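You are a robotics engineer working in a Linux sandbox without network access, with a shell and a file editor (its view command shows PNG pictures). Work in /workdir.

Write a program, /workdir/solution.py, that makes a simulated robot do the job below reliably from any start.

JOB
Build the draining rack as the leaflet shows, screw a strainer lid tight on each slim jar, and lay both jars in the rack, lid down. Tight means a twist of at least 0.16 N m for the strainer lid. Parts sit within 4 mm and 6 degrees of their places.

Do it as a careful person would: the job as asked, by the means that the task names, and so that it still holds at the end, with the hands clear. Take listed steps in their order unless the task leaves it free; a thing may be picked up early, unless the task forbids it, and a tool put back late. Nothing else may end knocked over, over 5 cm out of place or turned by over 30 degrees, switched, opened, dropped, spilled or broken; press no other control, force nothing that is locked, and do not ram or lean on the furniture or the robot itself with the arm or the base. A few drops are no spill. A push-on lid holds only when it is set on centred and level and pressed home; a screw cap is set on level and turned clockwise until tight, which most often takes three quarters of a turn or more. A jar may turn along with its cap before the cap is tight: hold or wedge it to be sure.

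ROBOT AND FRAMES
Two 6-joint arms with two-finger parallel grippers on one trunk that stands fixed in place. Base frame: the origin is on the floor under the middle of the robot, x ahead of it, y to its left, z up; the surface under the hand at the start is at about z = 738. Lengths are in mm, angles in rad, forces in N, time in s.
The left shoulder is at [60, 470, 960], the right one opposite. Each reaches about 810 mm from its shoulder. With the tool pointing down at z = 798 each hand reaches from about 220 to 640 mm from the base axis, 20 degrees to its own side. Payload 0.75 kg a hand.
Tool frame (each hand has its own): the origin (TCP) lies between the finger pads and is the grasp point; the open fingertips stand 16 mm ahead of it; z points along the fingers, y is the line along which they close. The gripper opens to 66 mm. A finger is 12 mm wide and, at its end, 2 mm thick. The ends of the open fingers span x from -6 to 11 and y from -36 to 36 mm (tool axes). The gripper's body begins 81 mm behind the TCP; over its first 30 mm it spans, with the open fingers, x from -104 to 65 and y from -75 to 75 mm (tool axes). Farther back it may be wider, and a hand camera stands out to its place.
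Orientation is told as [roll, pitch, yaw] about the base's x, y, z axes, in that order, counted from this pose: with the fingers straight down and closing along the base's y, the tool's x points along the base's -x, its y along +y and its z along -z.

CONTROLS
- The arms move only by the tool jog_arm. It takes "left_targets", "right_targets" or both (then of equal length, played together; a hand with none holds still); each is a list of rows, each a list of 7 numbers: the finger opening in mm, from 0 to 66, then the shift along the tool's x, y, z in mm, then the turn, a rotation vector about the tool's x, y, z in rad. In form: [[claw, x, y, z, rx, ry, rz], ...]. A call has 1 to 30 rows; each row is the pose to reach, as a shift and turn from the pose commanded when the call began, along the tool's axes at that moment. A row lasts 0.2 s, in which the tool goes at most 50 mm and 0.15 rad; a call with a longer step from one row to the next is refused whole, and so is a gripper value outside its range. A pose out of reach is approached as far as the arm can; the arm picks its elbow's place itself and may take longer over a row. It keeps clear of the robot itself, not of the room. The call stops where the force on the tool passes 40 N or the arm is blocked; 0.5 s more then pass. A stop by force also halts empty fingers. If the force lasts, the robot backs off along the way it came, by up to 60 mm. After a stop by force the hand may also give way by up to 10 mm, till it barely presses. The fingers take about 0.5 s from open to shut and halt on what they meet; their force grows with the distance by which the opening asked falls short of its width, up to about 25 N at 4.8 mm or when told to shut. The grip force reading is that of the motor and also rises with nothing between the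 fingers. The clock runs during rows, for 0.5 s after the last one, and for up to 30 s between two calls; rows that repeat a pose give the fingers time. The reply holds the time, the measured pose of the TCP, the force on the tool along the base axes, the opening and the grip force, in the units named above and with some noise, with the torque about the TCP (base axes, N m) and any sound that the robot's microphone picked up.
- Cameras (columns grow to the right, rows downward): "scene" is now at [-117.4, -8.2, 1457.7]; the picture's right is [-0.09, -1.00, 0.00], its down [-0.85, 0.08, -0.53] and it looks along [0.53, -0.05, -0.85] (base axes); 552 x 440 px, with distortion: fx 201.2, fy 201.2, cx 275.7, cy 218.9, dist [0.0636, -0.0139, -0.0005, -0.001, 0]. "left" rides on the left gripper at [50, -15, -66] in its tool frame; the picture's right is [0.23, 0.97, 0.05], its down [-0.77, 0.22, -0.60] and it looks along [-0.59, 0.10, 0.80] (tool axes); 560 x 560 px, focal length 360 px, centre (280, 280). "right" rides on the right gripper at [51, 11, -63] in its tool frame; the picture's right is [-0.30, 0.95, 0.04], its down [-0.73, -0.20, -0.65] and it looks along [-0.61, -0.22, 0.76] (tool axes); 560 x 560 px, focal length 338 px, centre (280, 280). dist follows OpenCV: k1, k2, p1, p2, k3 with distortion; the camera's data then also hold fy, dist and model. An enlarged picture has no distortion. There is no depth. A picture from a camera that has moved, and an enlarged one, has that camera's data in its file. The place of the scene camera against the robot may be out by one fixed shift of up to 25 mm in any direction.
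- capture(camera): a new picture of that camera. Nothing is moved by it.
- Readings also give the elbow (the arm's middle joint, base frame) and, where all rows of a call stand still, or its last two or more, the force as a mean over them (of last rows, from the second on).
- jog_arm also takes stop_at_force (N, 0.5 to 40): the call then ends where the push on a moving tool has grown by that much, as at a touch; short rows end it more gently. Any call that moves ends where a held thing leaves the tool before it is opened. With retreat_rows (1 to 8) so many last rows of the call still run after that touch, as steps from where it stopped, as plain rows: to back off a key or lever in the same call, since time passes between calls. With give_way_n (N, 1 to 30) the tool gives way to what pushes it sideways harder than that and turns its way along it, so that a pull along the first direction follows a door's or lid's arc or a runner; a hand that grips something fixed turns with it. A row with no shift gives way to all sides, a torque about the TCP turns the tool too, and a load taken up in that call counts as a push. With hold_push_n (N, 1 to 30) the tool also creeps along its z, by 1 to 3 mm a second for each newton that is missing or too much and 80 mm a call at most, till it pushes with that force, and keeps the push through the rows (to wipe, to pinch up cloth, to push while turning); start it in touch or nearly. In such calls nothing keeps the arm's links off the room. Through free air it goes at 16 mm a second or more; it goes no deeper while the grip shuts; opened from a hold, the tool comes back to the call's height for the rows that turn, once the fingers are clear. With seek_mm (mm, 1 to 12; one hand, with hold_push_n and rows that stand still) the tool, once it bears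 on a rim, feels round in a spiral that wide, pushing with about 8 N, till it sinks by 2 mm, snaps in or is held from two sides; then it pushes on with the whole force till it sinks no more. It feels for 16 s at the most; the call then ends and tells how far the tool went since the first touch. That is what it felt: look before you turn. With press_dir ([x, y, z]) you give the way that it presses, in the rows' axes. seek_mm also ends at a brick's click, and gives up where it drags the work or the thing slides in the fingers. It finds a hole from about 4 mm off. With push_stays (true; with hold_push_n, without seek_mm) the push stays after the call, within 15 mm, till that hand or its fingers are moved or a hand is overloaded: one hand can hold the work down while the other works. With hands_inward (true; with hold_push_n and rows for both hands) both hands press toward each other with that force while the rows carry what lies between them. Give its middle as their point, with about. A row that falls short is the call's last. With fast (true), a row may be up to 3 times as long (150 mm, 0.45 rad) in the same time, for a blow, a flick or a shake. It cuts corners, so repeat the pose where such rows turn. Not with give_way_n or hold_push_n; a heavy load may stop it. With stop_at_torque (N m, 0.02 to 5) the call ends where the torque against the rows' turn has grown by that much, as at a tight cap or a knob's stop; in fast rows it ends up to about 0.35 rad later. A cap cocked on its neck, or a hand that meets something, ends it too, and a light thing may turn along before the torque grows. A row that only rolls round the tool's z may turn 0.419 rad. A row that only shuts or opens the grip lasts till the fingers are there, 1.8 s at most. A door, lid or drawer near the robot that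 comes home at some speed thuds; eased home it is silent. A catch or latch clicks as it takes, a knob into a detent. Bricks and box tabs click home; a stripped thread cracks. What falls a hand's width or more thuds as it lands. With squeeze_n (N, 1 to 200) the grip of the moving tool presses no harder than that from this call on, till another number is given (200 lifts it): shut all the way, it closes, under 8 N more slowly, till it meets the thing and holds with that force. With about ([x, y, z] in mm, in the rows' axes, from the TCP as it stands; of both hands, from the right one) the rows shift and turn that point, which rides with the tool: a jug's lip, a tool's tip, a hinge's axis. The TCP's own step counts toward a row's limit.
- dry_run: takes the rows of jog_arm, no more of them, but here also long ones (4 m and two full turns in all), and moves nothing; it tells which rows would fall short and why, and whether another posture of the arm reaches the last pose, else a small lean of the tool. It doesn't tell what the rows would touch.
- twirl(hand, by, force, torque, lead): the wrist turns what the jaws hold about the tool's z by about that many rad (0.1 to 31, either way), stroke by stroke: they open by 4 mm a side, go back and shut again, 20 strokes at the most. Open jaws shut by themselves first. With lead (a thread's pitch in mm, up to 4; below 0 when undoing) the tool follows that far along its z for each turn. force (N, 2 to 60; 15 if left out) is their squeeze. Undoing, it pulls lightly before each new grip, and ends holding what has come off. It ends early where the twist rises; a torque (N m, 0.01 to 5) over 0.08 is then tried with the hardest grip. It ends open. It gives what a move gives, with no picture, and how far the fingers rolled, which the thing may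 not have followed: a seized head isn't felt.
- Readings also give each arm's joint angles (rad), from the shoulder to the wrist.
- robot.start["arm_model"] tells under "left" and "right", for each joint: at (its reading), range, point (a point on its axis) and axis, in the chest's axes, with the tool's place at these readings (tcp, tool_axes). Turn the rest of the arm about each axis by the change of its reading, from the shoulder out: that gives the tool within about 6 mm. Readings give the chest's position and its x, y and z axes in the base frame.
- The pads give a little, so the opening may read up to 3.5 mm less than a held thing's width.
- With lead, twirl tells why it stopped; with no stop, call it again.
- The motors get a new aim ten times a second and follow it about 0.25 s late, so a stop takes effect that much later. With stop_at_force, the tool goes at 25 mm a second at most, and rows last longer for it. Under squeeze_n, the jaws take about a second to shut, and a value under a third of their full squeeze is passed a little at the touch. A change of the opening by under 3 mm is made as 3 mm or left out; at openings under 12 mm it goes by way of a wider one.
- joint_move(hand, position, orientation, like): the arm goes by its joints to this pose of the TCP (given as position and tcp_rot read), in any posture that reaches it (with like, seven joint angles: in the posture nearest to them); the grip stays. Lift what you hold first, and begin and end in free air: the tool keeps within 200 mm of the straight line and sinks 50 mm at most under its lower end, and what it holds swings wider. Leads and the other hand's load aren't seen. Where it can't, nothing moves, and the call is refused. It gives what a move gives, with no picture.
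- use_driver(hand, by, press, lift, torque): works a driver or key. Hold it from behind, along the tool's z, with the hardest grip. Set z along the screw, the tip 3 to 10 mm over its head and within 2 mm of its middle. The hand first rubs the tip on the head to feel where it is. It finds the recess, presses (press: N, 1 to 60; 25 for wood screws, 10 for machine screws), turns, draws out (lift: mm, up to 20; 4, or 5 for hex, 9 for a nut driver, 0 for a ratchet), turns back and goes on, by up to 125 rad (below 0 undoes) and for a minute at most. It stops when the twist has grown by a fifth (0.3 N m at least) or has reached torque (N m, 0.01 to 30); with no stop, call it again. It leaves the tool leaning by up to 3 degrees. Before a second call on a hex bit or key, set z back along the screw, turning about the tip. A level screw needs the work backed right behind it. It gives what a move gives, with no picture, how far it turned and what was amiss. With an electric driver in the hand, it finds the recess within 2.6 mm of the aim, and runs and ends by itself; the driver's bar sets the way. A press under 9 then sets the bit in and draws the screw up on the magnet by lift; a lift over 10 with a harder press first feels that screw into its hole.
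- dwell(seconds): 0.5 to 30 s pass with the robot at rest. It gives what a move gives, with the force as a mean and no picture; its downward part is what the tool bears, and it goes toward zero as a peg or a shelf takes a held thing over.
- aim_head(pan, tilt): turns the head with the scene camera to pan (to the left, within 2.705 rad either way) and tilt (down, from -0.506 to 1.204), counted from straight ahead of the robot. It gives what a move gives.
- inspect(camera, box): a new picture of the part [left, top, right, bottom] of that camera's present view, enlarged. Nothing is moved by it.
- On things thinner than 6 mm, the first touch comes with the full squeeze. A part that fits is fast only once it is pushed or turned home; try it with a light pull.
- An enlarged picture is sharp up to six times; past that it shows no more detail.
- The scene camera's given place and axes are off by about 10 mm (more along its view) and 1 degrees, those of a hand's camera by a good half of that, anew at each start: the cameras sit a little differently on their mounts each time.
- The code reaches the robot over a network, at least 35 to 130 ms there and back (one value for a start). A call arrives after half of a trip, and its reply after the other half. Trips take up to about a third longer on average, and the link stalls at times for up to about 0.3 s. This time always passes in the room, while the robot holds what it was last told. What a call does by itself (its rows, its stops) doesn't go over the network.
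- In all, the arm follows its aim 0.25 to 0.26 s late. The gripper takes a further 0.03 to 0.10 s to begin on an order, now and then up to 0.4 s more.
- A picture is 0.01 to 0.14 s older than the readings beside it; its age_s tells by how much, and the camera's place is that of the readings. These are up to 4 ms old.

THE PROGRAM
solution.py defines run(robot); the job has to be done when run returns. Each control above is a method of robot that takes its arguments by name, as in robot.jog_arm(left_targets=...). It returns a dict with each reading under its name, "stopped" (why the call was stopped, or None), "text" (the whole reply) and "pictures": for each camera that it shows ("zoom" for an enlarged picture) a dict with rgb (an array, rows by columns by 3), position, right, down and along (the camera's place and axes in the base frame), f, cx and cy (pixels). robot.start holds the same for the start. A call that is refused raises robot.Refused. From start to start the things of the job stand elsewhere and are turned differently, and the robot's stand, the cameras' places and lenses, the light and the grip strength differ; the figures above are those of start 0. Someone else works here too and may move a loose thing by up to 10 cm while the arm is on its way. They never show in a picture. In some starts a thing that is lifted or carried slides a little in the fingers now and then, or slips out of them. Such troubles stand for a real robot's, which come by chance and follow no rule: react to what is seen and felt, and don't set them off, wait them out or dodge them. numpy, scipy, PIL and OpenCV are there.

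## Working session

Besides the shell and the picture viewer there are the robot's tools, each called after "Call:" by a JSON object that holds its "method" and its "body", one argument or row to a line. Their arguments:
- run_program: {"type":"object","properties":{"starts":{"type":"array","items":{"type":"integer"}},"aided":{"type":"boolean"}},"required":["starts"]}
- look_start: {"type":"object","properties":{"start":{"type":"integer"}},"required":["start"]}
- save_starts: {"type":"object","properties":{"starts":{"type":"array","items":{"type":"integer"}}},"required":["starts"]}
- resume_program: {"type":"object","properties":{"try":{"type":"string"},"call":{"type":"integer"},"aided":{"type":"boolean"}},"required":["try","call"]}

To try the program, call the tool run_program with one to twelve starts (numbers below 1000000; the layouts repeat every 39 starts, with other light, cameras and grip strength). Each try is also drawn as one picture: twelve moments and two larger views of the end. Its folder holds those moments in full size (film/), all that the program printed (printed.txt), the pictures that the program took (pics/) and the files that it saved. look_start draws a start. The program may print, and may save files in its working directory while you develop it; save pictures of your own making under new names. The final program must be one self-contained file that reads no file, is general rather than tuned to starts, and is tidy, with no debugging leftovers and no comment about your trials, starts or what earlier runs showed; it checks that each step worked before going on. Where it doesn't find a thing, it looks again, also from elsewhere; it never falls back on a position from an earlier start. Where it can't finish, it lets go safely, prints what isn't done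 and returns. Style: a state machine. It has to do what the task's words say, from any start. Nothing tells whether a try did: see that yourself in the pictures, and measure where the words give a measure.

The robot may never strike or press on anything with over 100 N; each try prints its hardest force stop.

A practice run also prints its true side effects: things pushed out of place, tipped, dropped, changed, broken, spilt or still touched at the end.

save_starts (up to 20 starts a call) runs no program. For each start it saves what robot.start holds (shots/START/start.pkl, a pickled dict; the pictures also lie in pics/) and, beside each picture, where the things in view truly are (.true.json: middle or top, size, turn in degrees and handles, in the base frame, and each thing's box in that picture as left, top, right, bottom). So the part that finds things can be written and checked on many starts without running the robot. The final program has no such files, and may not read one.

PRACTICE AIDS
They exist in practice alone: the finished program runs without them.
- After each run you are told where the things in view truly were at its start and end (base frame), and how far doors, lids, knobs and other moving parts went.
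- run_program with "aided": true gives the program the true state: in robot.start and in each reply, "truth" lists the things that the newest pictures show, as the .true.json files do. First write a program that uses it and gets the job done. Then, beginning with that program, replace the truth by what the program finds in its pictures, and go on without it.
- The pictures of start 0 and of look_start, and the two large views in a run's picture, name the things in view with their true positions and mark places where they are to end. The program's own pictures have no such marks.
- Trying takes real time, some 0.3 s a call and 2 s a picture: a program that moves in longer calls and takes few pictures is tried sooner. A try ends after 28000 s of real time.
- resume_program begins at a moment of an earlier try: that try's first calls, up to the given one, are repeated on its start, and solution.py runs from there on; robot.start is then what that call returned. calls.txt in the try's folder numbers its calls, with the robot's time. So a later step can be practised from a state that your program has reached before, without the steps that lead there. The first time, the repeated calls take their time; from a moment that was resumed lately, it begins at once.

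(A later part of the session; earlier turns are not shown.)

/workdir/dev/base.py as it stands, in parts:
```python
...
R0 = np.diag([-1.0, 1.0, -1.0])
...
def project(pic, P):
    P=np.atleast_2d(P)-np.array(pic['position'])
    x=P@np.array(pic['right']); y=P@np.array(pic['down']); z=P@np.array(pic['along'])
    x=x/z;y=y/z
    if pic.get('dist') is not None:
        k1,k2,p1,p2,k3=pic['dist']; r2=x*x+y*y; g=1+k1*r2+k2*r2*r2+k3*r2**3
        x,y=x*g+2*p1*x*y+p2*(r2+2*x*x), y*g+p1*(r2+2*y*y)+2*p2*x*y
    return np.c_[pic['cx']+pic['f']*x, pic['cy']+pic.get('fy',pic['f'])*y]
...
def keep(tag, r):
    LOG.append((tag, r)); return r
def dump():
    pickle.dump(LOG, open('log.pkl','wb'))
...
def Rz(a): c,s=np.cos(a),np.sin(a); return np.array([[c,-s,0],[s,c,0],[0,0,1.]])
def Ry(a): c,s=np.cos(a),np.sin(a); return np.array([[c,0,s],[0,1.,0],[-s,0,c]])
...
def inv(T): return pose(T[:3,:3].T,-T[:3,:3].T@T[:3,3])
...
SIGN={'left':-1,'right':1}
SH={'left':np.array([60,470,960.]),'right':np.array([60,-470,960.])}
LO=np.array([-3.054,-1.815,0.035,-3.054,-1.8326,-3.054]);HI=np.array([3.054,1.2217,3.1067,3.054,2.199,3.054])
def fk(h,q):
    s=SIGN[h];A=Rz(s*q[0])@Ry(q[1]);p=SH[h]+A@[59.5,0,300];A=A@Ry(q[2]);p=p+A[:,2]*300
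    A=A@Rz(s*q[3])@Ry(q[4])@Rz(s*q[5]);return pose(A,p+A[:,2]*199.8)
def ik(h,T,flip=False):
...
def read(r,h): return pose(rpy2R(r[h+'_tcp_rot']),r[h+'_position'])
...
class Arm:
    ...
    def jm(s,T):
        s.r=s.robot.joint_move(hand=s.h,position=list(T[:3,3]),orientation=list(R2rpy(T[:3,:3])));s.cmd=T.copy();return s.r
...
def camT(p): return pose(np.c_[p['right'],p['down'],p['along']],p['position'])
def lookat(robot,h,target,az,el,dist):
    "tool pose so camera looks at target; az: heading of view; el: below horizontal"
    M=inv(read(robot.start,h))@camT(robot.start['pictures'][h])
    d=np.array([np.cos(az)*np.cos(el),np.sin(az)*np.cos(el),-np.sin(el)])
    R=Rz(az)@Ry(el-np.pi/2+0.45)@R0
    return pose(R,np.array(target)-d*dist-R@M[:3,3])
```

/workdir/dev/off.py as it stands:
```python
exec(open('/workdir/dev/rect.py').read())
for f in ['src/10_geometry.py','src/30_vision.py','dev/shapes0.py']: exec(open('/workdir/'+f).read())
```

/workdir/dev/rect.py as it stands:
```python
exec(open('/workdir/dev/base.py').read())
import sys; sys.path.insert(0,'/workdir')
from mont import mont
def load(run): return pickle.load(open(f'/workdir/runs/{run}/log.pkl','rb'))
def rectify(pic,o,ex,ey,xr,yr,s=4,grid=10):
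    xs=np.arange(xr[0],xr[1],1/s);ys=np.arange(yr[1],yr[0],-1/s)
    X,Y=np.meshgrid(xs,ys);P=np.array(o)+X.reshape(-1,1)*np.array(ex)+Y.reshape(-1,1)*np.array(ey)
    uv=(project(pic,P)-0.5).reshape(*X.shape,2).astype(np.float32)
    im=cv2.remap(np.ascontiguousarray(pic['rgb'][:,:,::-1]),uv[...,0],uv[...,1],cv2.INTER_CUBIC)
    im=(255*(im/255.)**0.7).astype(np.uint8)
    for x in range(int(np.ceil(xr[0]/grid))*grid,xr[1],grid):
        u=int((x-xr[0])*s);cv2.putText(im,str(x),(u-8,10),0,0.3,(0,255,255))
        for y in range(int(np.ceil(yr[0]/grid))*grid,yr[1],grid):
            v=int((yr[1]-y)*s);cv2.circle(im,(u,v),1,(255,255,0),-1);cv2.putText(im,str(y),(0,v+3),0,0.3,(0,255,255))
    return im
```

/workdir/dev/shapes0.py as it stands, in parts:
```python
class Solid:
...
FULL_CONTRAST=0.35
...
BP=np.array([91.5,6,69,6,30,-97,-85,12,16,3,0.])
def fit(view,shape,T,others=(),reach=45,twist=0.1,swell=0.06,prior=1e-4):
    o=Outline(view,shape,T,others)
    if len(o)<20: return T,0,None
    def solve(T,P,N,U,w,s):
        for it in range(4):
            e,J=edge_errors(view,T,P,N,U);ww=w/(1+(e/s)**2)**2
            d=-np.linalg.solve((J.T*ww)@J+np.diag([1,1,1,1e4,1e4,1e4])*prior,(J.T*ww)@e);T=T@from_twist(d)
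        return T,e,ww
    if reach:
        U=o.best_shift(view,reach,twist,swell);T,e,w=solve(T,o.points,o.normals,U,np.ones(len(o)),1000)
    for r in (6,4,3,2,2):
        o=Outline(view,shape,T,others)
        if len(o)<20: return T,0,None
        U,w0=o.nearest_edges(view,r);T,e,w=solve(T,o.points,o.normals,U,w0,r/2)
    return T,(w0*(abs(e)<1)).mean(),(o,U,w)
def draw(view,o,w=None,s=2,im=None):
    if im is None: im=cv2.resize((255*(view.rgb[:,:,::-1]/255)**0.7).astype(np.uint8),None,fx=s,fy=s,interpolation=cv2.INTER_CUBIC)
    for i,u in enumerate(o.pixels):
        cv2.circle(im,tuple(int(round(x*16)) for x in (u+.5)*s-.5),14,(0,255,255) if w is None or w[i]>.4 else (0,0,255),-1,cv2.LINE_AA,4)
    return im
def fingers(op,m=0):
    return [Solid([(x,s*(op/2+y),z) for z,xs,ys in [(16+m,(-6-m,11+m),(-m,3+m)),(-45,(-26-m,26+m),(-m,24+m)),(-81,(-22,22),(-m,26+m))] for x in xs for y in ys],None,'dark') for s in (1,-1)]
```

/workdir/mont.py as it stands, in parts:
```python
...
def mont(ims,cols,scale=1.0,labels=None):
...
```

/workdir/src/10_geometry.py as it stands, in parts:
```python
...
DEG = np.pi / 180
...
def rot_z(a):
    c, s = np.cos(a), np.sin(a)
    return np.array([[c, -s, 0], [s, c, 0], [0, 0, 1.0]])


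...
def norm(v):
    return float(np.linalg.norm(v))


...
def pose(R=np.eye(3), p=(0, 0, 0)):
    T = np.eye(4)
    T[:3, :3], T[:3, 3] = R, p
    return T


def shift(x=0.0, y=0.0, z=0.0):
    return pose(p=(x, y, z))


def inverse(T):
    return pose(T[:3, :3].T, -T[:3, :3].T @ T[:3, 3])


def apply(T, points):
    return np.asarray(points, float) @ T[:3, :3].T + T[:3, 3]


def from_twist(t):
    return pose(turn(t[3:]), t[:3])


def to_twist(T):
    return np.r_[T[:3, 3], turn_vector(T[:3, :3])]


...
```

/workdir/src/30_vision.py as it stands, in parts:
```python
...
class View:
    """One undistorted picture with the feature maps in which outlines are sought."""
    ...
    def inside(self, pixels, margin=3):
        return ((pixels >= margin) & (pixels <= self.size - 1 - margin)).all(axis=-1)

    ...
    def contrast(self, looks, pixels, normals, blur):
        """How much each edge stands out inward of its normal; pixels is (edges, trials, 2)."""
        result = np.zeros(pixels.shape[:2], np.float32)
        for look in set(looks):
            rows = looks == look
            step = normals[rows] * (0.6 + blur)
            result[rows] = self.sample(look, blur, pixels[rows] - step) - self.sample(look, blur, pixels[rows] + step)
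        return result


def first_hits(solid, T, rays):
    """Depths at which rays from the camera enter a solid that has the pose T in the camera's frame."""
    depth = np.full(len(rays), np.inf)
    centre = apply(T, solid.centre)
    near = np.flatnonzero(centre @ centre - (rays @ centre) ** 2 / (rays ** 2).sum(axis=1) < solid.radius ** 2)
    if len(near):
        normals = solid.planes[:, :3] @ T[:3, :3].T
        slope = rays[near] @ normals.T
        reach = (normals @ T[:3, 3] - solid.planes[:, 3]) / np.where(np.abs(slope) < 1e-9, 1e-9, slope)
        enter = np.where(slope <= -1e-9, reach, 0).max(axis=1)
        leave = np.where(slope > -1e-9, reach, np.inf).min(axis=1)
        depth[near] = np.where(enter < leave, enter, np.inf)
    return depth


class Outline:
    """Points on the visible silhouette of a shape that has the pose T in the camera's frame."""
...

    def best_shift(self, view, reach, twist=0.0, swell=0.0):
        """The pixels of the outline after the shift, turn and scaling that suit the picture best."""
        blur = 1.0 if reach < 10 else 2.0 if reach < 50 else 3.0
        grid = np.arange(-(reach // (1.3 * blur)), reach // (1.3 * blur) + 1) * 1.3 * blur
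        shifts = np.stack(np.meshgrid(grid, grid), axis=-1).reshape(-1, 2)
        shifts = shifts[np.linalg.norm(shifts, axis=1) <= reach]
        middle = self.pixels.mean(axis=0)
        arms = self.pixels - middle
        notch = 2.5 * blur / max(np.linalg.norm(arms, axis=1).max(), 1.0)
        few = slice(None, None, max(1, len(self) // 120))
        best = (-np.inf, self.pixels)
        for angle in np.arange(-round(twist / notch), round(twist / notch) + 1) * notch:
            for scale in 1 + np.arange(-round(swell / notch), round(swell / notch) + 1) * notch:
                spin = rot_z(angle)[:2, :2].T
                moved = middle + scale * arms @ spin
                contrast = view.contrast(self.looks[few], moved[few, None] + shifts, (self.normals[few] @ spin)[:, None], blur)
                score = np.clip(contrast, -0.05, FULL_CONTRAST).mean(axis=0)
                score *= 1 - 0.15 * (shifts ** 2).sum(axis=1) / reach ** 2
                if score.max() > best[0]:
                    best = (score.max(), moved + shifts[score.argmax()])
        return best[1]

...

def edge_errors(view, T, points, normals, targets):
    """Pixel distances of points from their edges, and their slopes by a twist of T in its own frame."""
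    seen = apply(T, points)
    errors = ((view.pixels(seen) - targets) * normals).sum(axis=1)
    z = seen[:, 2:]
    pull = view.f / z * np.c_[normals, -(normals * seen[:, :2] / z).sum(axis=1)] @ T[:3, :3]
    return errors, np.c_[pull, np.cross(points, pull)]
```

View /workdir/pics/a.png

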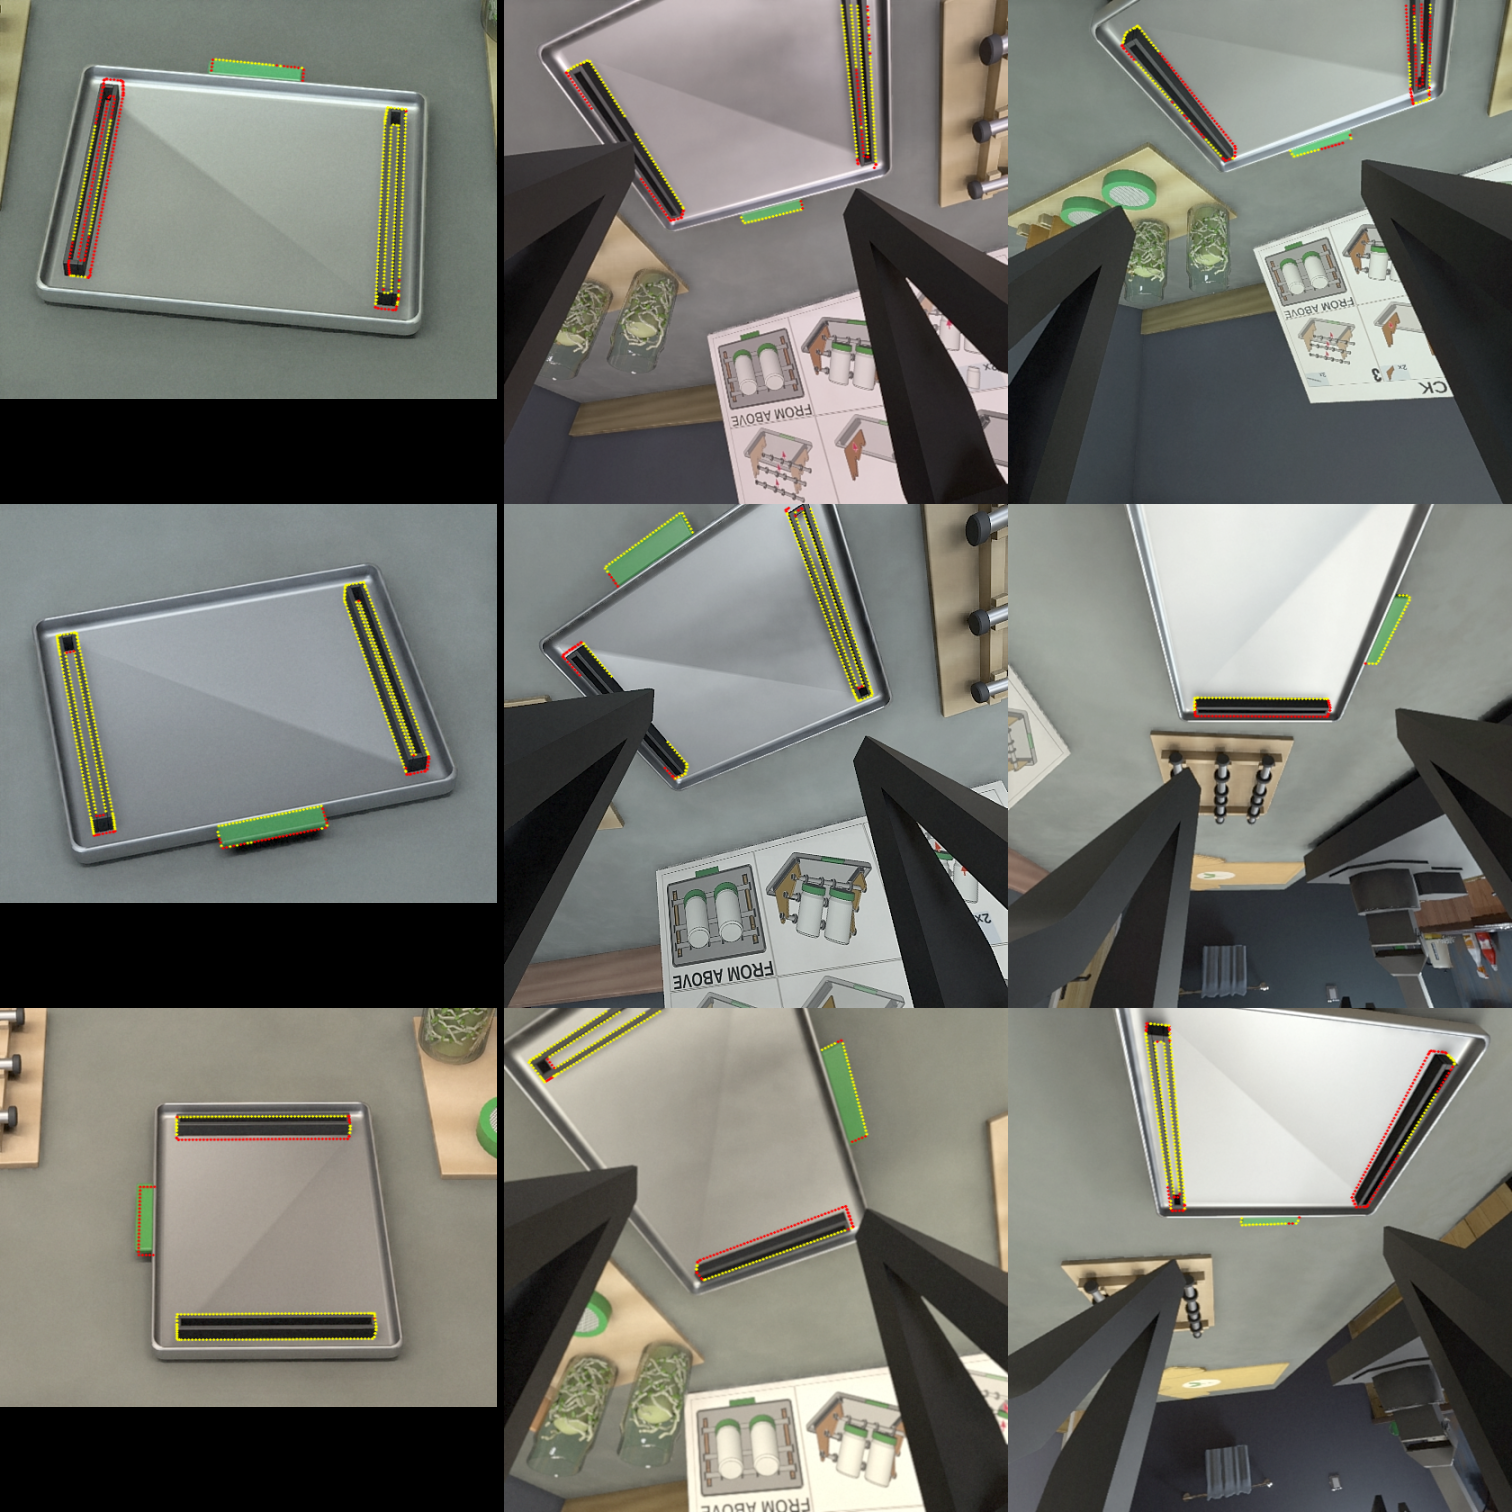

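```bash
cd /workdir; python3 - <<'E'
s=open('src/30_vision.py').read()
a=s.index('    def best_shift')
s=s[:a].rstrip()+'''


class Match:
    """The pose, near a guess with a known spread, in which a shape's outline lies best on a picture's edges."""

    def __init__(self, view, shape, guess, spread, others=()):
        self.view, self.guess, self.T = view, guess, guess
        self.stiffness = np.linalg.inv(spread + np.diag([1e-4] * 3 + [1e-8] * 3))
        self.quality, self.information, self.pull = 0.0, np.zeros((6, 6)), np.zeros(6)
        self.outline = Outline(view, shape, guess, others)
        if len(self.outline) < FEWEST_POINTS:
            return
        few = slice(None, None, max(1, len(self.outline) // 130))
        starts, reach = self.search(spread, few)
        reaches = [r for r in (20, 14, 10, 7, 5) if r <= reach] + [4, 3]
        self.T = max((self.settle(T, reaches, few) for T in starts), key=lambda found: found[0])[1]
        for reaches in ((5, 4, 3), (2.5, 2)):
            self.outline = Outline(view, shape, self.T, others)
            if len(self.outline) < FEWEST_POINTS:
                self.quality = 0.0
                return
            self.T = self.settle(self.T, reaches, slice(None))[1]

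    def search(self, spread, few):
        """The best few poses on a grid over the ways in which the spread moves the outline most."""
        view, outline = self.view, self.outline
        points, normals, pixels = outline.points[few], outline.normals[few], outline.pixels[few]
        values, vectors = np.linalg.eigh(spread)
        root = vectors * np.sqrt(np.maximum(values, 0))
        slopes = np.vstack([edge_errors(view, self.guess, points, np.tile(axis, (len(points), 1)), pixels)[1]
                            for axis in np.eye(2)])
        _, sizes, ways = np.linalg.svd(slopes @ root / np.sqrt(len(points)), full_matrices=False)
        if sizes[0] < 1.2:
            return [self.guess], 0
        for step in (2.5, 4, 6, 9, 13, 19, 28):
            counts = np.round(3 * sizes / step - 0.2).astype(int)
            if np.prod(2.0 * counts + 1) < 16000:
                break
        grid = np.stack(np.meshgrid(*[np.arange(-n, n + 1) for n in counts]), axis=-1).reshape(-1, 6) * step
        sigmas = grid / np.maximum(sizes, 1e-6)
        near = np.linalg.norm(sigmas, axis=1) < 3.6
        grid, sigmas = grid[near], sigmas[near]
        twists = sigmas @ ways @ root.T
        turns = self.guess[:3, :3] @ Rotation.from_rotvec(twists[:, 3:]).as_matrix()
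        seen = (turns @ points.T).transpose(2, 0, 1) + apply(self.guess, twists[:, :3])
        contrast = view.contrast(outline.looks[few], view.pixels(seen), normals[:, None], min(0.4 * step, 6))
        score = np.clip(contrast, -0.05, FULL_CONTRAST).mean(axis=0) * (1 - 0.012 * (sigmas ** 2).sum(axis=1))
        starts = [self.guess]
        while len(starts) < 8 and score.max() > 0:
            best = score.argmax()
            starts.append(self.guess @ from_twist(twists[best]))
            score[np.linalg.norm(grid - grid[best], axis=1) < 1.9 * step] = 0
        return starts, 2 * step

    def settle(self, T, reaches, few):
        """Draws the outline onto the nearest edges within ever shorter reaches; gives a score and the pose."""
        view, outline = self.view, self.outline
        points, normals, looks = outline.points[few], outline.normals[few], outline.looks[few]
        worth = min(1.0, INDEPENDENT_POINTS / len(points)) / EDGE_NOISE ** 2
        for reach in reaches:
            pixels = view.pixels(apply(T, points))
            targets, trust = view.nearest_edges(looks, pixels, normals, reach)
            for _ in range(2):
                errors, slopes = edge_errors(view, T, points, normals, targets)
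                weighted = slopes.T * worth * trust / (1 + (errors / (0.7 * reach)) ** 2) ** 2
                away = to_twist(inverse(self.guess) @ T)
                self.information = weighted @ slopes
                self.pull = self.information @ away - weighted @ errors
                away = np.linalg.solve(self.information + self.stiffness, self.pull)
                T = self.guess @ from_twist(away)
        self.support = trust * np.exp(-0.5 * (errors / 1.2) ** 2)
        self.quality = float(self.support.mean())
        self.surprise = float(np.sqrt(away @ self.stiffness @ away))
        return self.quality - 0.004 * self.surprise ** 2, T


'''+s[s.index('def edge_errors'):]
s=s.replace('''        return result

''','''        return result

    def nearest_edges(self, looks, pixels, normals, reach):
        """For each point the pixel of the best edge along its normal, and how far it can be trusted."""
        offsets = np.arange(-np.ceil(reach) - 1, np.ceil(reach) + 2)
        across, along = normals[:, None], normals[:, None, ::-1] * [1, -1]
        line = pixels[:, None] + offsets[:, None] * across
        contrast = sum(self.contrast(looks, line + k * along, across, 0.8) for k in (-1.3, 0, 1.3)) / 3
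        inner = contrast[:, 1:-1]
        peaks = np.where((inner >= contrast[:, :-2]) & (inner > contrast[:, 2:]), np.maximum(inner, 0), 0)
        at = (peaks * np.exp(-0.5 * (offsets[1:-1] / reach) ** 2)).argmax(axis=1)
        rows = np.arange(len(at))
        before, top, after = contrast[rows, at], contrast[rows, at + 1], contrast[rows, at + 2]
        fine = np.clip(0.5 * (before - after) / np.minimum(before - 2 * top + after, -1e-6), -0.5, 0.5)
        trust = np.clip((peaks[rows, at] - 0.05) / 0.12, 0, 1) * self.inside(pixels)
        return pixels + (offsets[at + 1] + fine)[:, None] * normals, trust

''',1)
open('src/30_vision.py','w').write(s)
s=open('dev/shapes0.py').read()
a=s.index('def fit(');b=s.index('def draw')
s=s[:a]+'''FEWEST_POINTS=15;INDEPENDENT_POINTS=40;EDGE_NOISE=0.6
def adj(T):
    R=T[:3,:3];p=T[:3,3];px=np.array([[0,-p[2],p[1]],[p[2],0,-p[0]],[-p[1],p[0],0]])
    return np.block([[R,px@R],[np.zeros((3,3)),R]])
def camspread(T,mm,deg):
    A=adj(inverse(T));return A@np.diag([mm**2]*3+[(deg*DEG)**2]*3)@A.T
def bary(shape,P):
    C=np.vstack([s.corners for s in shape]);pairs=[];k=0
    for s in shape:
        if s.look is not None:
            sx=ConvexHull(s.corners).simplices;e=np.unique(np.sort(np.vstack([sx[:,[0,1]],sx[:,[1,2]],sx[:,[0,2]]]),1),axis=0);pairs.append(e+k)
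        k+=len(s.corners)
    pairs=np.vstack(pairs);A=C[pairs[:,0]];D=C[pairs[:,1]]-A
    t=np.clip(((P[:,None]-A)*D).sum(2)/(D*D).sum(1),0,1);d=np.linalg.norm(A+t[...,None]*D-P[:,None],axis=2);j=d.argmin(1)
    W=np.zeros((len(P),len(C)));r=np.arange(len(P));W[r,pairs[j,0]]=1-t[r,j];W[r,pairs[j,1]]=t[r,j];return W
def refine(fn,p,sig,items,reach=4,qmin=0.5):
    "items: list of [view,guess,spread,others]"
    S=fn(p);cat=lambda S:np.vstack([s.corners for s in S]);C=cat(S)
    dC=[(cat(fn(p+1e-3*np.eye(len(p))[k]))-C)/1e-3 for k in range(len(p))]
    H=np.diag(1/np.array(sig,float)**2);g=np.zeros(len(p));ms=[]
    for v,G,sp,oth in items:
        m=Match(v,S,G,sp,oth);ms.append(m)
        if m.quality<qmin: continue
        o=m.outline;U,tr=v.nearest_edges(o.looks,v.pixels(apply(m.T,o.points)),o.normals,reach);e,J=edge_errors(v,m.T,o.points,o.normals,U)
        W=bary(S,o.points);Js=np.array([((W@d)*J[:,:3]).sum(1) for d in dC]).T;w=tr/(1+(e/(0.6*reach))**2)**2*0.5
        A=(J.T*w)@J+m.stiffness;B=(J.T*w)@Js;ga=(J.T*w)@e+m.stiffness@to_twist(inverse(G)@m.T)
        H+=(Js.T*w)@Js-B.T@np.linalg.solve(A,B);g+=(Js.T*w)@e-B.T@np.linalg.solve(A,ga)
    return p-np.linalg.solve(H,g),np.sqrt(np.diag(np.linalg.inv(H))),ms
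def drawm(m,s=1,im=None):
    m.outline.pixels=m.view.pixels(apply(m.T,m.outline.points));return draw(m.view,m.outline,getattr(m,'support',None) if m.quality else None,s,im)
'''+s[b:]
open('dev/shapes0.py','w').write(s)
E
cat > dev/cal1.py <<'E'
exec(open('/workdir/dev/off.py').read())
items=[];meta=[]
for run in ['006_start2','006_start4','006_start7']:
    L=load(run);b=[t for t in L[0][1]['truth'] if t['name']=='rack base'][0]
    B=pose(rot_z(b['yaw']*DEG),b['centre'])@shift(0,6,-10)
    for i,(t,r) in enumerate(L):
        if not (t.startswith('cal') or t=='sbase'): continue
        v=View(list(r['pictures'].values())[0]);C=inverse(v.told);oth=[]
        if t!='sbase': oth=[(fingers(66,4),C@read(r['state'],t[4:]))]
        items.append([v,C@B,camspread(C@B,6,2.2) if t!='sbase' else camspread(C@B,12,0.8),oth]);r.pop('pictures');meta.append((run,t,r,B,v.told))
    del L
p=BP
for it,reach in enumerate((5,3,2)):
    t0=time.time()
    p,sd,ms=refine(base_shape,p,[0.001]+[3]*9+[.01],items[it%2::2] if it<2 else items,reach,0.6)
    print(p,sd,np.percentile([m.quality for m in ms],[5,25,50,75]),time.time()-t0)
    for i in items: i[0].maps={}
pickle.dump([(a,m.T,m.quality,m.information) for a,m in zip(meta,ms)],open('/tmp/cal.pkl','wb'))
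o=np.argsort([m.quality for m in ms])
cv2.imwrite('/workdir/pics/a.png',mont([drawm(ms[k]) for k in o[[0,3,6,12,30,60]]],3,0.9))
E
python3 dev/cal1.py
```

```text
[ 91.5     5.803  68.229   6.664  30.226 -97.851 -85.532  13.241  16.647   3.059   0.   ] [0.001 0.016 0.055 0.074 0.077 0.085 0.098 0.186 0.141 0.018 0.01 ] [0.607 0.696 0.758 0.799] 8.605311393737793
[ 91.5     5.796  68.085   7.649  30.287 -98.152 -85.794  14.08   17.632   3.076   0.   ] [0.001 0.016 0.052 0.083 0.066 0.075 0.078 0.173 0.138 0.018 0.01 ] [0.644 0.755 0.812 0.863] 8.010408401489258
[ 91.5     5.85   68.003   8.263  30.296 -98.152 -85.803  14.573  18.179   3.026   0.   ] [0.001 0.012 0.038 0.057 0.052 0.057 0.06  0.134 0.098 0.013 0.01 ] [0.637 0.764 0.847 0.905] 16.638737678527832
```

View /workdir/pics/a.png

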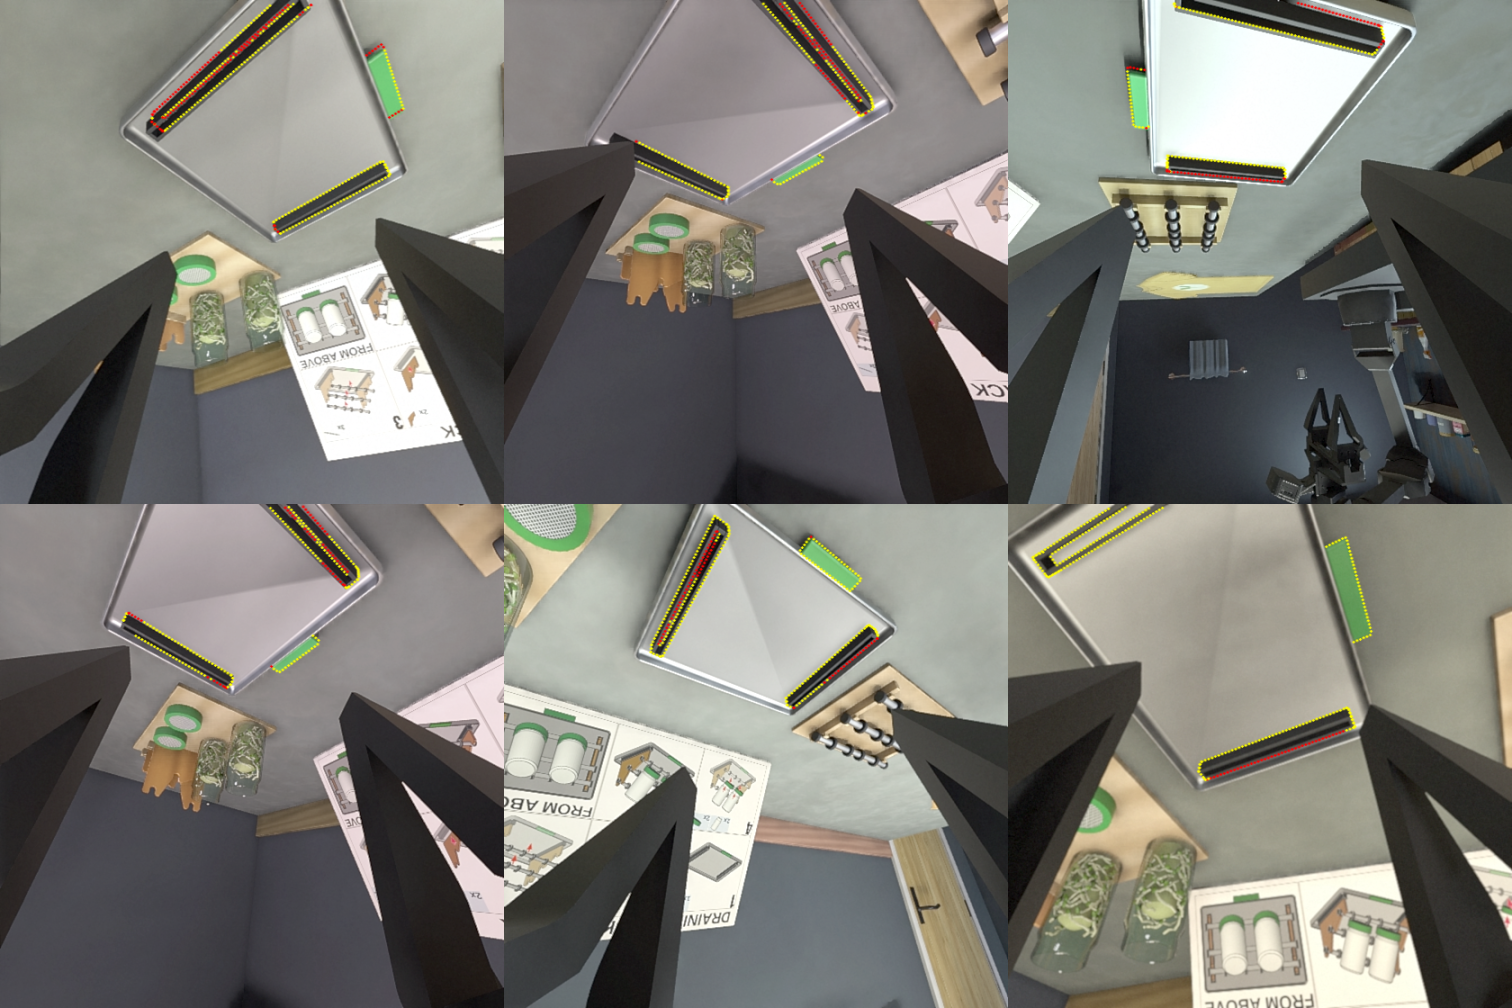

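```bash
cd /workdir; sed -i 's/^BP=.*/BP=np.array([91.5,5.9,68,8.4,30.2,-98.1,-85.9,14.6,18.4,3,-1.])/' dev/shapes0.py; cat > dev/cal2.py <<'E'
exec(open('/workdir/dev/off.py').read())
from scipy.optimize import least_squares
D=pickle.load(open('/tmp/cal.pkl','rb'))
def grav(h,q):
    # potential gradient, Nm
    def U(q):
        s=SIGN[h];A=Rz(s*q[0])@Ry(q[1]);e=A@[59.5,0,300];u=0.8*(A@[20,0,200])[2];A=A@Ry(q[2]);w=e+A[:,2]*300;u+=0.75*(e+A[:,2]*180)[2]
        A=A@Rz(s*q[3])@Ry(q[4])@Rz(s*q[5]);u+=0.7*(w+A@[-8,0,75])[2];return u*9.81e-3
    return np.array([(U(q+1e-4*e)-U(q))/1e-4 for e in np.eye(6)])
for run in ['006_start2','006_start4','006_start7']:
  for h in ['left','right']:
    X=[]
    for (rn,t,r,B,told),T,ql,I in D:
        if rn==run and t=='cal_'+h and ql>0.72:
            Tt=read(r['state'],h);q=ik(h,Tt);M=inverse(Tt)@told
            w,V=np.linalg.eigh(np.linalg.inv(np.linalg.inv(I+1e-9*np.eye(6))+camspread(T,0.7,0.1)));X.append([q,M,B,T,(V*np.sqrt(w)).T,grav(h,q),q-ik(h,r['cmd']),told])
    M=X[0][1]@from_twist(np.median([to_twist(inverse(X[0][1])@x[1]) for x in X],axis=0))
    for x in X: x[0]=ik(h,x[7]@inverse(M))
    def res(p,raw=False):
        o=[]
        for q,_,B,T,W,g,e,told in X:
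            C=fk(h,q+p[:6]*DEG-p[12:18]*DEG*g-p[18:24]*DEG*np.tanh(g/0.02))@M@from_twist(p[6:12]*[1,1,1,DEG,DEG,DEG])
            Bc=B@from_twist([p[24],p[25],p[26],0,0,p[27]*DEG])
            o.append(to_twist(inverse(C)@Bc@inverse(T)) if raw else W@to_twist(inverse(T)@inverse(C)@Bc))
        return np.array(o) if raw else np.r_[np.ravel(o),p/sg]
    for name,c,b in [('off',1e-3,1e-3),('comp',2,1e-3),('play',1e-3,1),('both',2,1)]:
        sg=np.array([3]*6+[4,4,4,.6,.6,.6]+[c]*6+[b]*6+[.7,.7,2,.3])
        s=least_squares(res,np.zeros(28),loss='soft_l1',f_scale=2);p=s.x
        print(run,h,len(X),name,round(s.cost),np.median(abs(res(p,True)),0)*1.5/[1,1,1,DEG,DEG,DEG])
        if name in('comp','both'):print('    off',p[:6],'he',p[6:12],'\n    comp',p[12:18],'play',p[18:24],'B',p[24:])
E
python3 dev/cal2.py
```

```text
006_start2 left 14 off 123 [4.755 4.01  0.906 0.545 0.755 0.399]
006_start2 left 14 comp 115 [5.138 3.524 1.177 0.424 0.774 0.443]
    off [-1.141 -2.053  2.786  2.776 -0.533 -2.462] he [-3.387  2.279 -5.451  0.226 -0.161  0.067] 
    comp [-0.     0.155 -0.524 -0.437  0.24   0.008] play [ 0. -0.  0. -0. -0.  0.] B [-0.083 -0.054 -2.291  0.02 ]
006_start2 left 14 play 122 [4.77  4.166 0.867 0.543 0.78  0.376]
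006_start2 left 14 both 114 [5.287 3.611 1.134 0.448 0.733 0.438]
    off [-1.151 -1.932  2.832  2.788 -0.419 -2.461] he [-3.379  1.949 -5.419  0.289 -0.146  0.082] 
    comp [ 0.     0.162 -0.629 -0.049  0.184  0.004] play [ 0.    -0.205  0.288 -0.113 -0.098  0.039] B [-0.033  0.001 -2.258  0.035]
006_start2 right 15 off 184 [3.521 3.719 1.582 0.565 0.293 0.249]
006_start2 right 15 comp 177 [3.246 3.521 1.293 0.507 0.41  0.233]
    off [-0.349  1.214 -1.603 -1.244  2.188 -0.616] he [ 2.72   4.535  2.388 -0.042 -0.27  -0.319] 
    comp [ 0.    -0.051  0.342 -0.47   1.43   0.184] play [-0.  0. -0. -0.  0.  0.] B [-0.916  0.791 -3.2   -0.297]
006_start2 right 15 play 177 [4.275 3.485 1.482 0.532 0.403 0.328]
006_start2 right 15 both 175 [3.845 3.506 1.347 0.537 0.446 0.309]
    off [-0.347  1.142 -1.491 -1.294  2.185 -0.604] he [ 2.763  4.385  2.325  0.063 -0.333 -0.368] 
    comp [ 0.    -0.055  0.344  0.145  0.714  0.026] play [ 0.     0.125 -0.161 -0.246  0.076  0.325] B [-0.884  0.765 -3.341 -0.288]
006_start4 left 22 off 95 [1.85  3.278 1.029 0.498 0.271 0.231]
006_start4 left 22 comp 93 [1.753 3.135 0.863 0.448 0.274 0.242]
    off [-0.549 -0.955 -0.652  1.345  1.199  4.119] he [ 2.854  2.459 -5.504 -0.505 -0.364 -0.51 ] 
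    comp [ 0.     0.023  0.138  0.397  0.891 -0.701] play [ 0. -0. -0. -0.  0. -0.] B [0.927 0.361 0.811 0.073]
006_start4 left 22 play 94 [1.884 3.289 1.032 0.501 0.317 0.204]
006_start4 left 22 both 92 [1.82  3.104 0.843 0.437 0.262 0.218]
    off [-0.554 -0.882 -0.579  1.347  1.042  4.124] he [ 2.857  2.218 -5.387 -0.52  -0.365 -0.512] 
    comp [-0.     0.025  0.144  0.626  0.925 -0.013] play [-0.    -0.097 -0.064 -0.033  0.139 -0.237] B [0.825 0.319 0.459 0.086]
006_start4 right 18 off 32 [0.918 1.397 0.934 0.283 0.167 0.08 ]
006_start4 right 18 comp 25 [0.75  1.066 0.714 0.231 0.142 0.109]
    off [-0.72  -0.69  -1.587  3.092 -0.191 -2.1  ] he [-3.667  2.692 -6.613 -0.407 -0.001 -0.005] 
    comp [ 0.     0.027  0.414 -0.339 -1.576 -0.102] play [-0. -0. -0. -0. -0. -0.] B [-0.932  0.944  3.677 -0.334]
006_start4 right 18 play 29 [0.853 1.313 0.86  0.268 0.123 0.08 ]
006_start4 right 18 both 24 [0.83  1.018 0.682 0.196 0.131 0.097]
    off [-0.72  -0.708 -1.452  3.086 -0.179 -2.105] he [-3.676  2.371 -6.373 -0.4    0.005 -0.002] 
    comp [ 0.     0.029  0.449 -0.044 -1.338 -0.009] play [ 0.    -0.078 -0.157 -0.065 -0.098 -0.008] B [-0.818  0.805  3.43  -0.321]
006_start7 left 17 off 38 [1.655 1.577 0.738 0.295 0.138 0.175]
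006_start7 left 17 comp 36 [1.712 1.587 0.871 0.283 0.16  0.206]
    off [-1.307 -0.348  0.954  3.235  0.418 -0.493] he [ -0.783   6.742 -13.906  -0.36    0.586   0.449] 
    comp [-0.     0.04  -0.183 -0.449 -0.238 -0.02 ] play [ 0. -0.  0.  0.  0. -0.] B [-0.02   0.108 -0.234  0.08 ]
006_start7 left 17 play 38 [1.66  1.567 0.752 0.298 0.14  0.172]
006_start7 left 17 both 36 [1.704 1.583 0.858 0.284 0.164 0.201]
    off [-1.305 -0.307  0.842  3.238  0.366 -0.483] he [ -0.812   6.773 -13.893  -0.368   0.589   0.451] 
    comp [-0.     0.039 -0.176 -0.587 -0.228  0.003] play [ 0.    -0.034  0.093  0.028  0.05  -0.003] B [-0.028  0.126 -0.243  0.088]
006_start7 right 20 off 31 [1.006 1.397 0.711 0.185 0.151 0.208]
006_start7 right 20 comp 23 [1.343 1.301 0.536 0.234 0.181 0.107]
    off [ 0.18  -0.729 -0.306  0.782 -1.01   0.784] he [ 0.877  1.831 -8.798 -0.753  0.447  0.343] 
    comp [ 0.     0.069  0.155  0.305 -0.258 -0.39 ] play [ 0. -0. -0. -0.  0. -0.] B [-0.48  -0.566  0.756 -0.006]
006_start7 right 20 play 30 [1.144 1.372 0.693 0.185 0.163 0.204]
006_start7 right 20 both 22 [1.31  1.296 0.541 0.238 0.194 0.122]
    off [ 0.178 -0.642 -0.308  0.785 -1.047  0.756] he [ 0.817  1.708 -8.654 -0.794  0.462  0.355] 
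    comp [ 0.     0.068  0.178  0.391 -0.314 -0.022] play [-0.    -0.071 -0.034  0.012  0.021 -0.181] B [-0.443 -0.502  0.289  0.013]
```

```bash
cd /workdir; cat > dev/cal3.py <<'E'
src=open('/workdir/dev/cal2.py').read();exec(src[:src.index('for run in')])
for run in ['006_start2','006_start4','006_start7']:
  for h in ['left','right']:
    X=[(ik(h,read(r['state'],h)),ik(h,r['cmd'])) for (rn,t,r,B,told),T,ql,I in D if rn==run and t=='cal_'+h]
    Q=np.array([x[0] for x in X]);C=np.array([x[1] for x in X]);G=np.array([grav(h,q) for q in Q])[1:];S=np.sign(np.diff(Q,axis=0));E=(C-Q)[1:]*1000;ok=abs(np.diff(Q,axis=0))>0.02
    print(run,h)
    for j in range(6):
        A=np.c_[np.ones(len(G)),G[:,j],S[:,j],S[:,j]*abs(G[:,j])][ok[:,j]];y=E[ok[:,j],j]
        p=np.linalg.solve(A.T@A+np.diag([1,1e-2,1e-2,1e-2]),A.T@y);print('  ',j,p,round((A@p-y).std(),2),round(abs(G[:,j]).mean(),2))
E
python3 dev/cal3.py
cat > dev/e5.py <<'E'
def run(robot):
    L=Arm(robot,'left');R=Arm(robot,'right')
    L.jm(pose(R0,[250,330,1050]));R.jm(pose(R0,[250,-400,1050]))
    robot.aim_head(pan=0,tilt=0.85)
    sc=keep('scene',robot.capture(camera='scene'));tr=sc['truth'];sc=sc['pictures']['scene']
    get=lambda n:[np.array(t['centre']) for t in tr if t['name']==n]
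    tz=get('rack base')[0][2]-10
    def zs(tag,p,h=46):
        u,v=project(sc,p)[0];keep(tag,robot.inspect(camera='scene',box=[u-h,v-h*0.8,u+h,v+h*0.8]))
    zs('s_all',[480,-40,760],sc['f']*0.6)
    zs('s_base',get('rack base')[0]);zs('s_rail',np.mean(get('rack rail'),0));zs('s_jar',np.mean(get('slim jar')+get('rack side')+get('strainer lid'),0))
    rng=np.random.default_rng(1)
    def go(A,T):
        q=ik(A.h,T);q0=ik(A.h,A.cmd);N=int(max(abs(q-q0))/0.06)+2
        A.rows([fk(A.h,q0+(q-q0)*k/N) for k in list(range(1,N+1))+[N,N]])
    def snap(A,tag,box=None):
        r=robot.inspect(camera=A.h,box=box) if box else robot.capture(camera=A.h);r['state']=A.r;r['cmd']=A.cmd;r['hand']=A.h;keep(tag,r)
    for A in (L,R):
        go(A,pose(Rz(SIGN[A.h]*1.4)@R0,[320,-SIGN[A.h]*220,900]))
        for c in (20,40,66):
            A.claw=c;A.rows([A.cmd]*3);snap(A,'finger')
        for name,cnt in ([('rack base',4),('rack rail',5)] if A is L else [('rack base',4),('rack side',7),('slim jar',6),('strainer lid',2)]):
            n=0
            while n<cnt:
                c=get(name)[rng.integers(len(get(name)))]
                az0=np.arctan2(*(c-SH[A.h])[[1,0]]);d=rng.uniform(220,300)
                T=lookat(robot,A.h,c,az0+rng.uniform(-1.3,1.3),np.radians(rng.uniform(25,75)),d)
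                T=T@pose(Ry(-0.3))
                q=ik(A.h,T)
                if q is None or (q<LO+.1).any() or (q>HI-.1).any() or q[4]<0.35 or T[2,3]<tz+175 or T[0,3]>600 or abs(q[3])>1.5: continue
                n+=1;go(A,T)
                if name=='rack base': snap(A,name);continue
                M=inv(read(robot.start,A.h))@camT(robot.start['pictures'][A.h]);p=(inv(read(A.r,A.h)@M)@np.r_[c,1]);f=robot.start['pictures'][A.h]['f']
                h=170 if name=='rack rail' else 135
                u,v=np.clip(280+f*p[:2]/p[2],h,560-h);snap(A,name,[u-h,v-h,u+h,v+h])
        A.jm(pose(R0,[250,330 if A is L else -400,1050]))
    for k,a in enumerate((0,np.pi/2,-np.pi/2)):
        T=pose(Rz(1.57)@Ry(-1.3)@R0@Rz(a+0.5),[340,-40,960]);R.line(T)
        u,v=project(sc,(T@[0,0,-35,1])[:3])[0];h=30;r=keep('s_grip',robot.inspect(camera='scene',box=[u-h,v-h*0.8,u+h,v+h*0.8]));r['state']=R.r
    dump()
E
cat dev/base.py dev/e5.py > solution.py
```

```text
006_start2 left
   0 [0.287 0.    2.034 0.   ] 1.16 0.0
   1 [-4.29   2.21   4.727  1.346] 4.46 7.06
   2 [ 0.752  3.181 13.455 -2.258] 8.29 3.35
   3 [ 0.972 16.441  2.332 -7.227] 2.43 0.12
   4 [ 0.822 -5.296 -0.265 27.093] 5.35 0.12
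   5 [-0.054 -7.348  2.188 -3.96 ] 3.28 0.0
006_start2 right
   0 [0.771 0.    2.405 0.   ] 1.42 0.0
   1 [-4.223  2.24   6.682  1.161] 8.06 7.0
   2 [ 0.302  3.257 32.115 -7.45 ] 15.19 3.31
   3 [-0.132 23.646  2.915 -6.535] 2.54 0.17
   4 [  1.267  20.412   6.328 -28.73 ] 8.46 0.09
   5 [ 1.683 -6.932  4.122  2.086] 3.49 0.0
006_start4 left
   0 [0.262 0.    2.173 0.   ] 1.5 0.0
   1 [-3.162  2.322  6.385  1.041] 3.51 6.95
   2 [-0.107  2.713 18.67  -2.53 ] 5.18 3.41
   3 [ 0.334 22.079  2.2   -0.467] 3.04 0.12
   4 [  1.598  13.033   5.163 -10.014] 4.31 0.14
   5 [-0.077 11.517  4.432 10.917] 4.04 0.0
006_start4 right
   0 [-0.06   0.     2.423  0.   ] 1.32 0.0
   1 [-3.637  2.367 -1.911  2.482] 3.1 6.87
   2 [0.774 3.155 5.825 0.248] 6.27 3.4
   3 [ 1.167 10.521  3.356 -3.81 ] 1.76 0.18
   4 [ 1.033 -1.625  5.111 -6.579] 4.04 0.11
   5 [-0.722  0.228  5.317  9.841] 3.19 0.0
006_start7 left
   0 [-0.063  0.     1.665  0.   ] 1.63 0.0
   1 [-4.291  2.336 -2.612  2.643] 3.5 7.06
   2 [ 0.394  2.867 -9.877  6.109] 7.16 3.39
   3 [ 1.84   7.693  0.676 11.434] 3.86 0.12
   4 [1.167 4.003 4.918 7.822] 4.29 0.14
   5 [-1.516 11.394  4.525  7.916] 5.4 0.0
006_start7 right
   0 [0.369 0.    3.781 0.   ] 1.73 0.0
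   1 [-2.077  2.45   5.449  1.369] 3.23 6.63
   2 [-0.167  2.411 -2.428  3.376] 4.83 3.3
   3 [-0.194 11.729  4.535  0.039] 2.61 0.16
   4 [ 1.083 11.471  1.67  12.43 ] 3.42 0.09
   5 [-0.379 -0.953  4.594  0.777] 4.2 0.0
```

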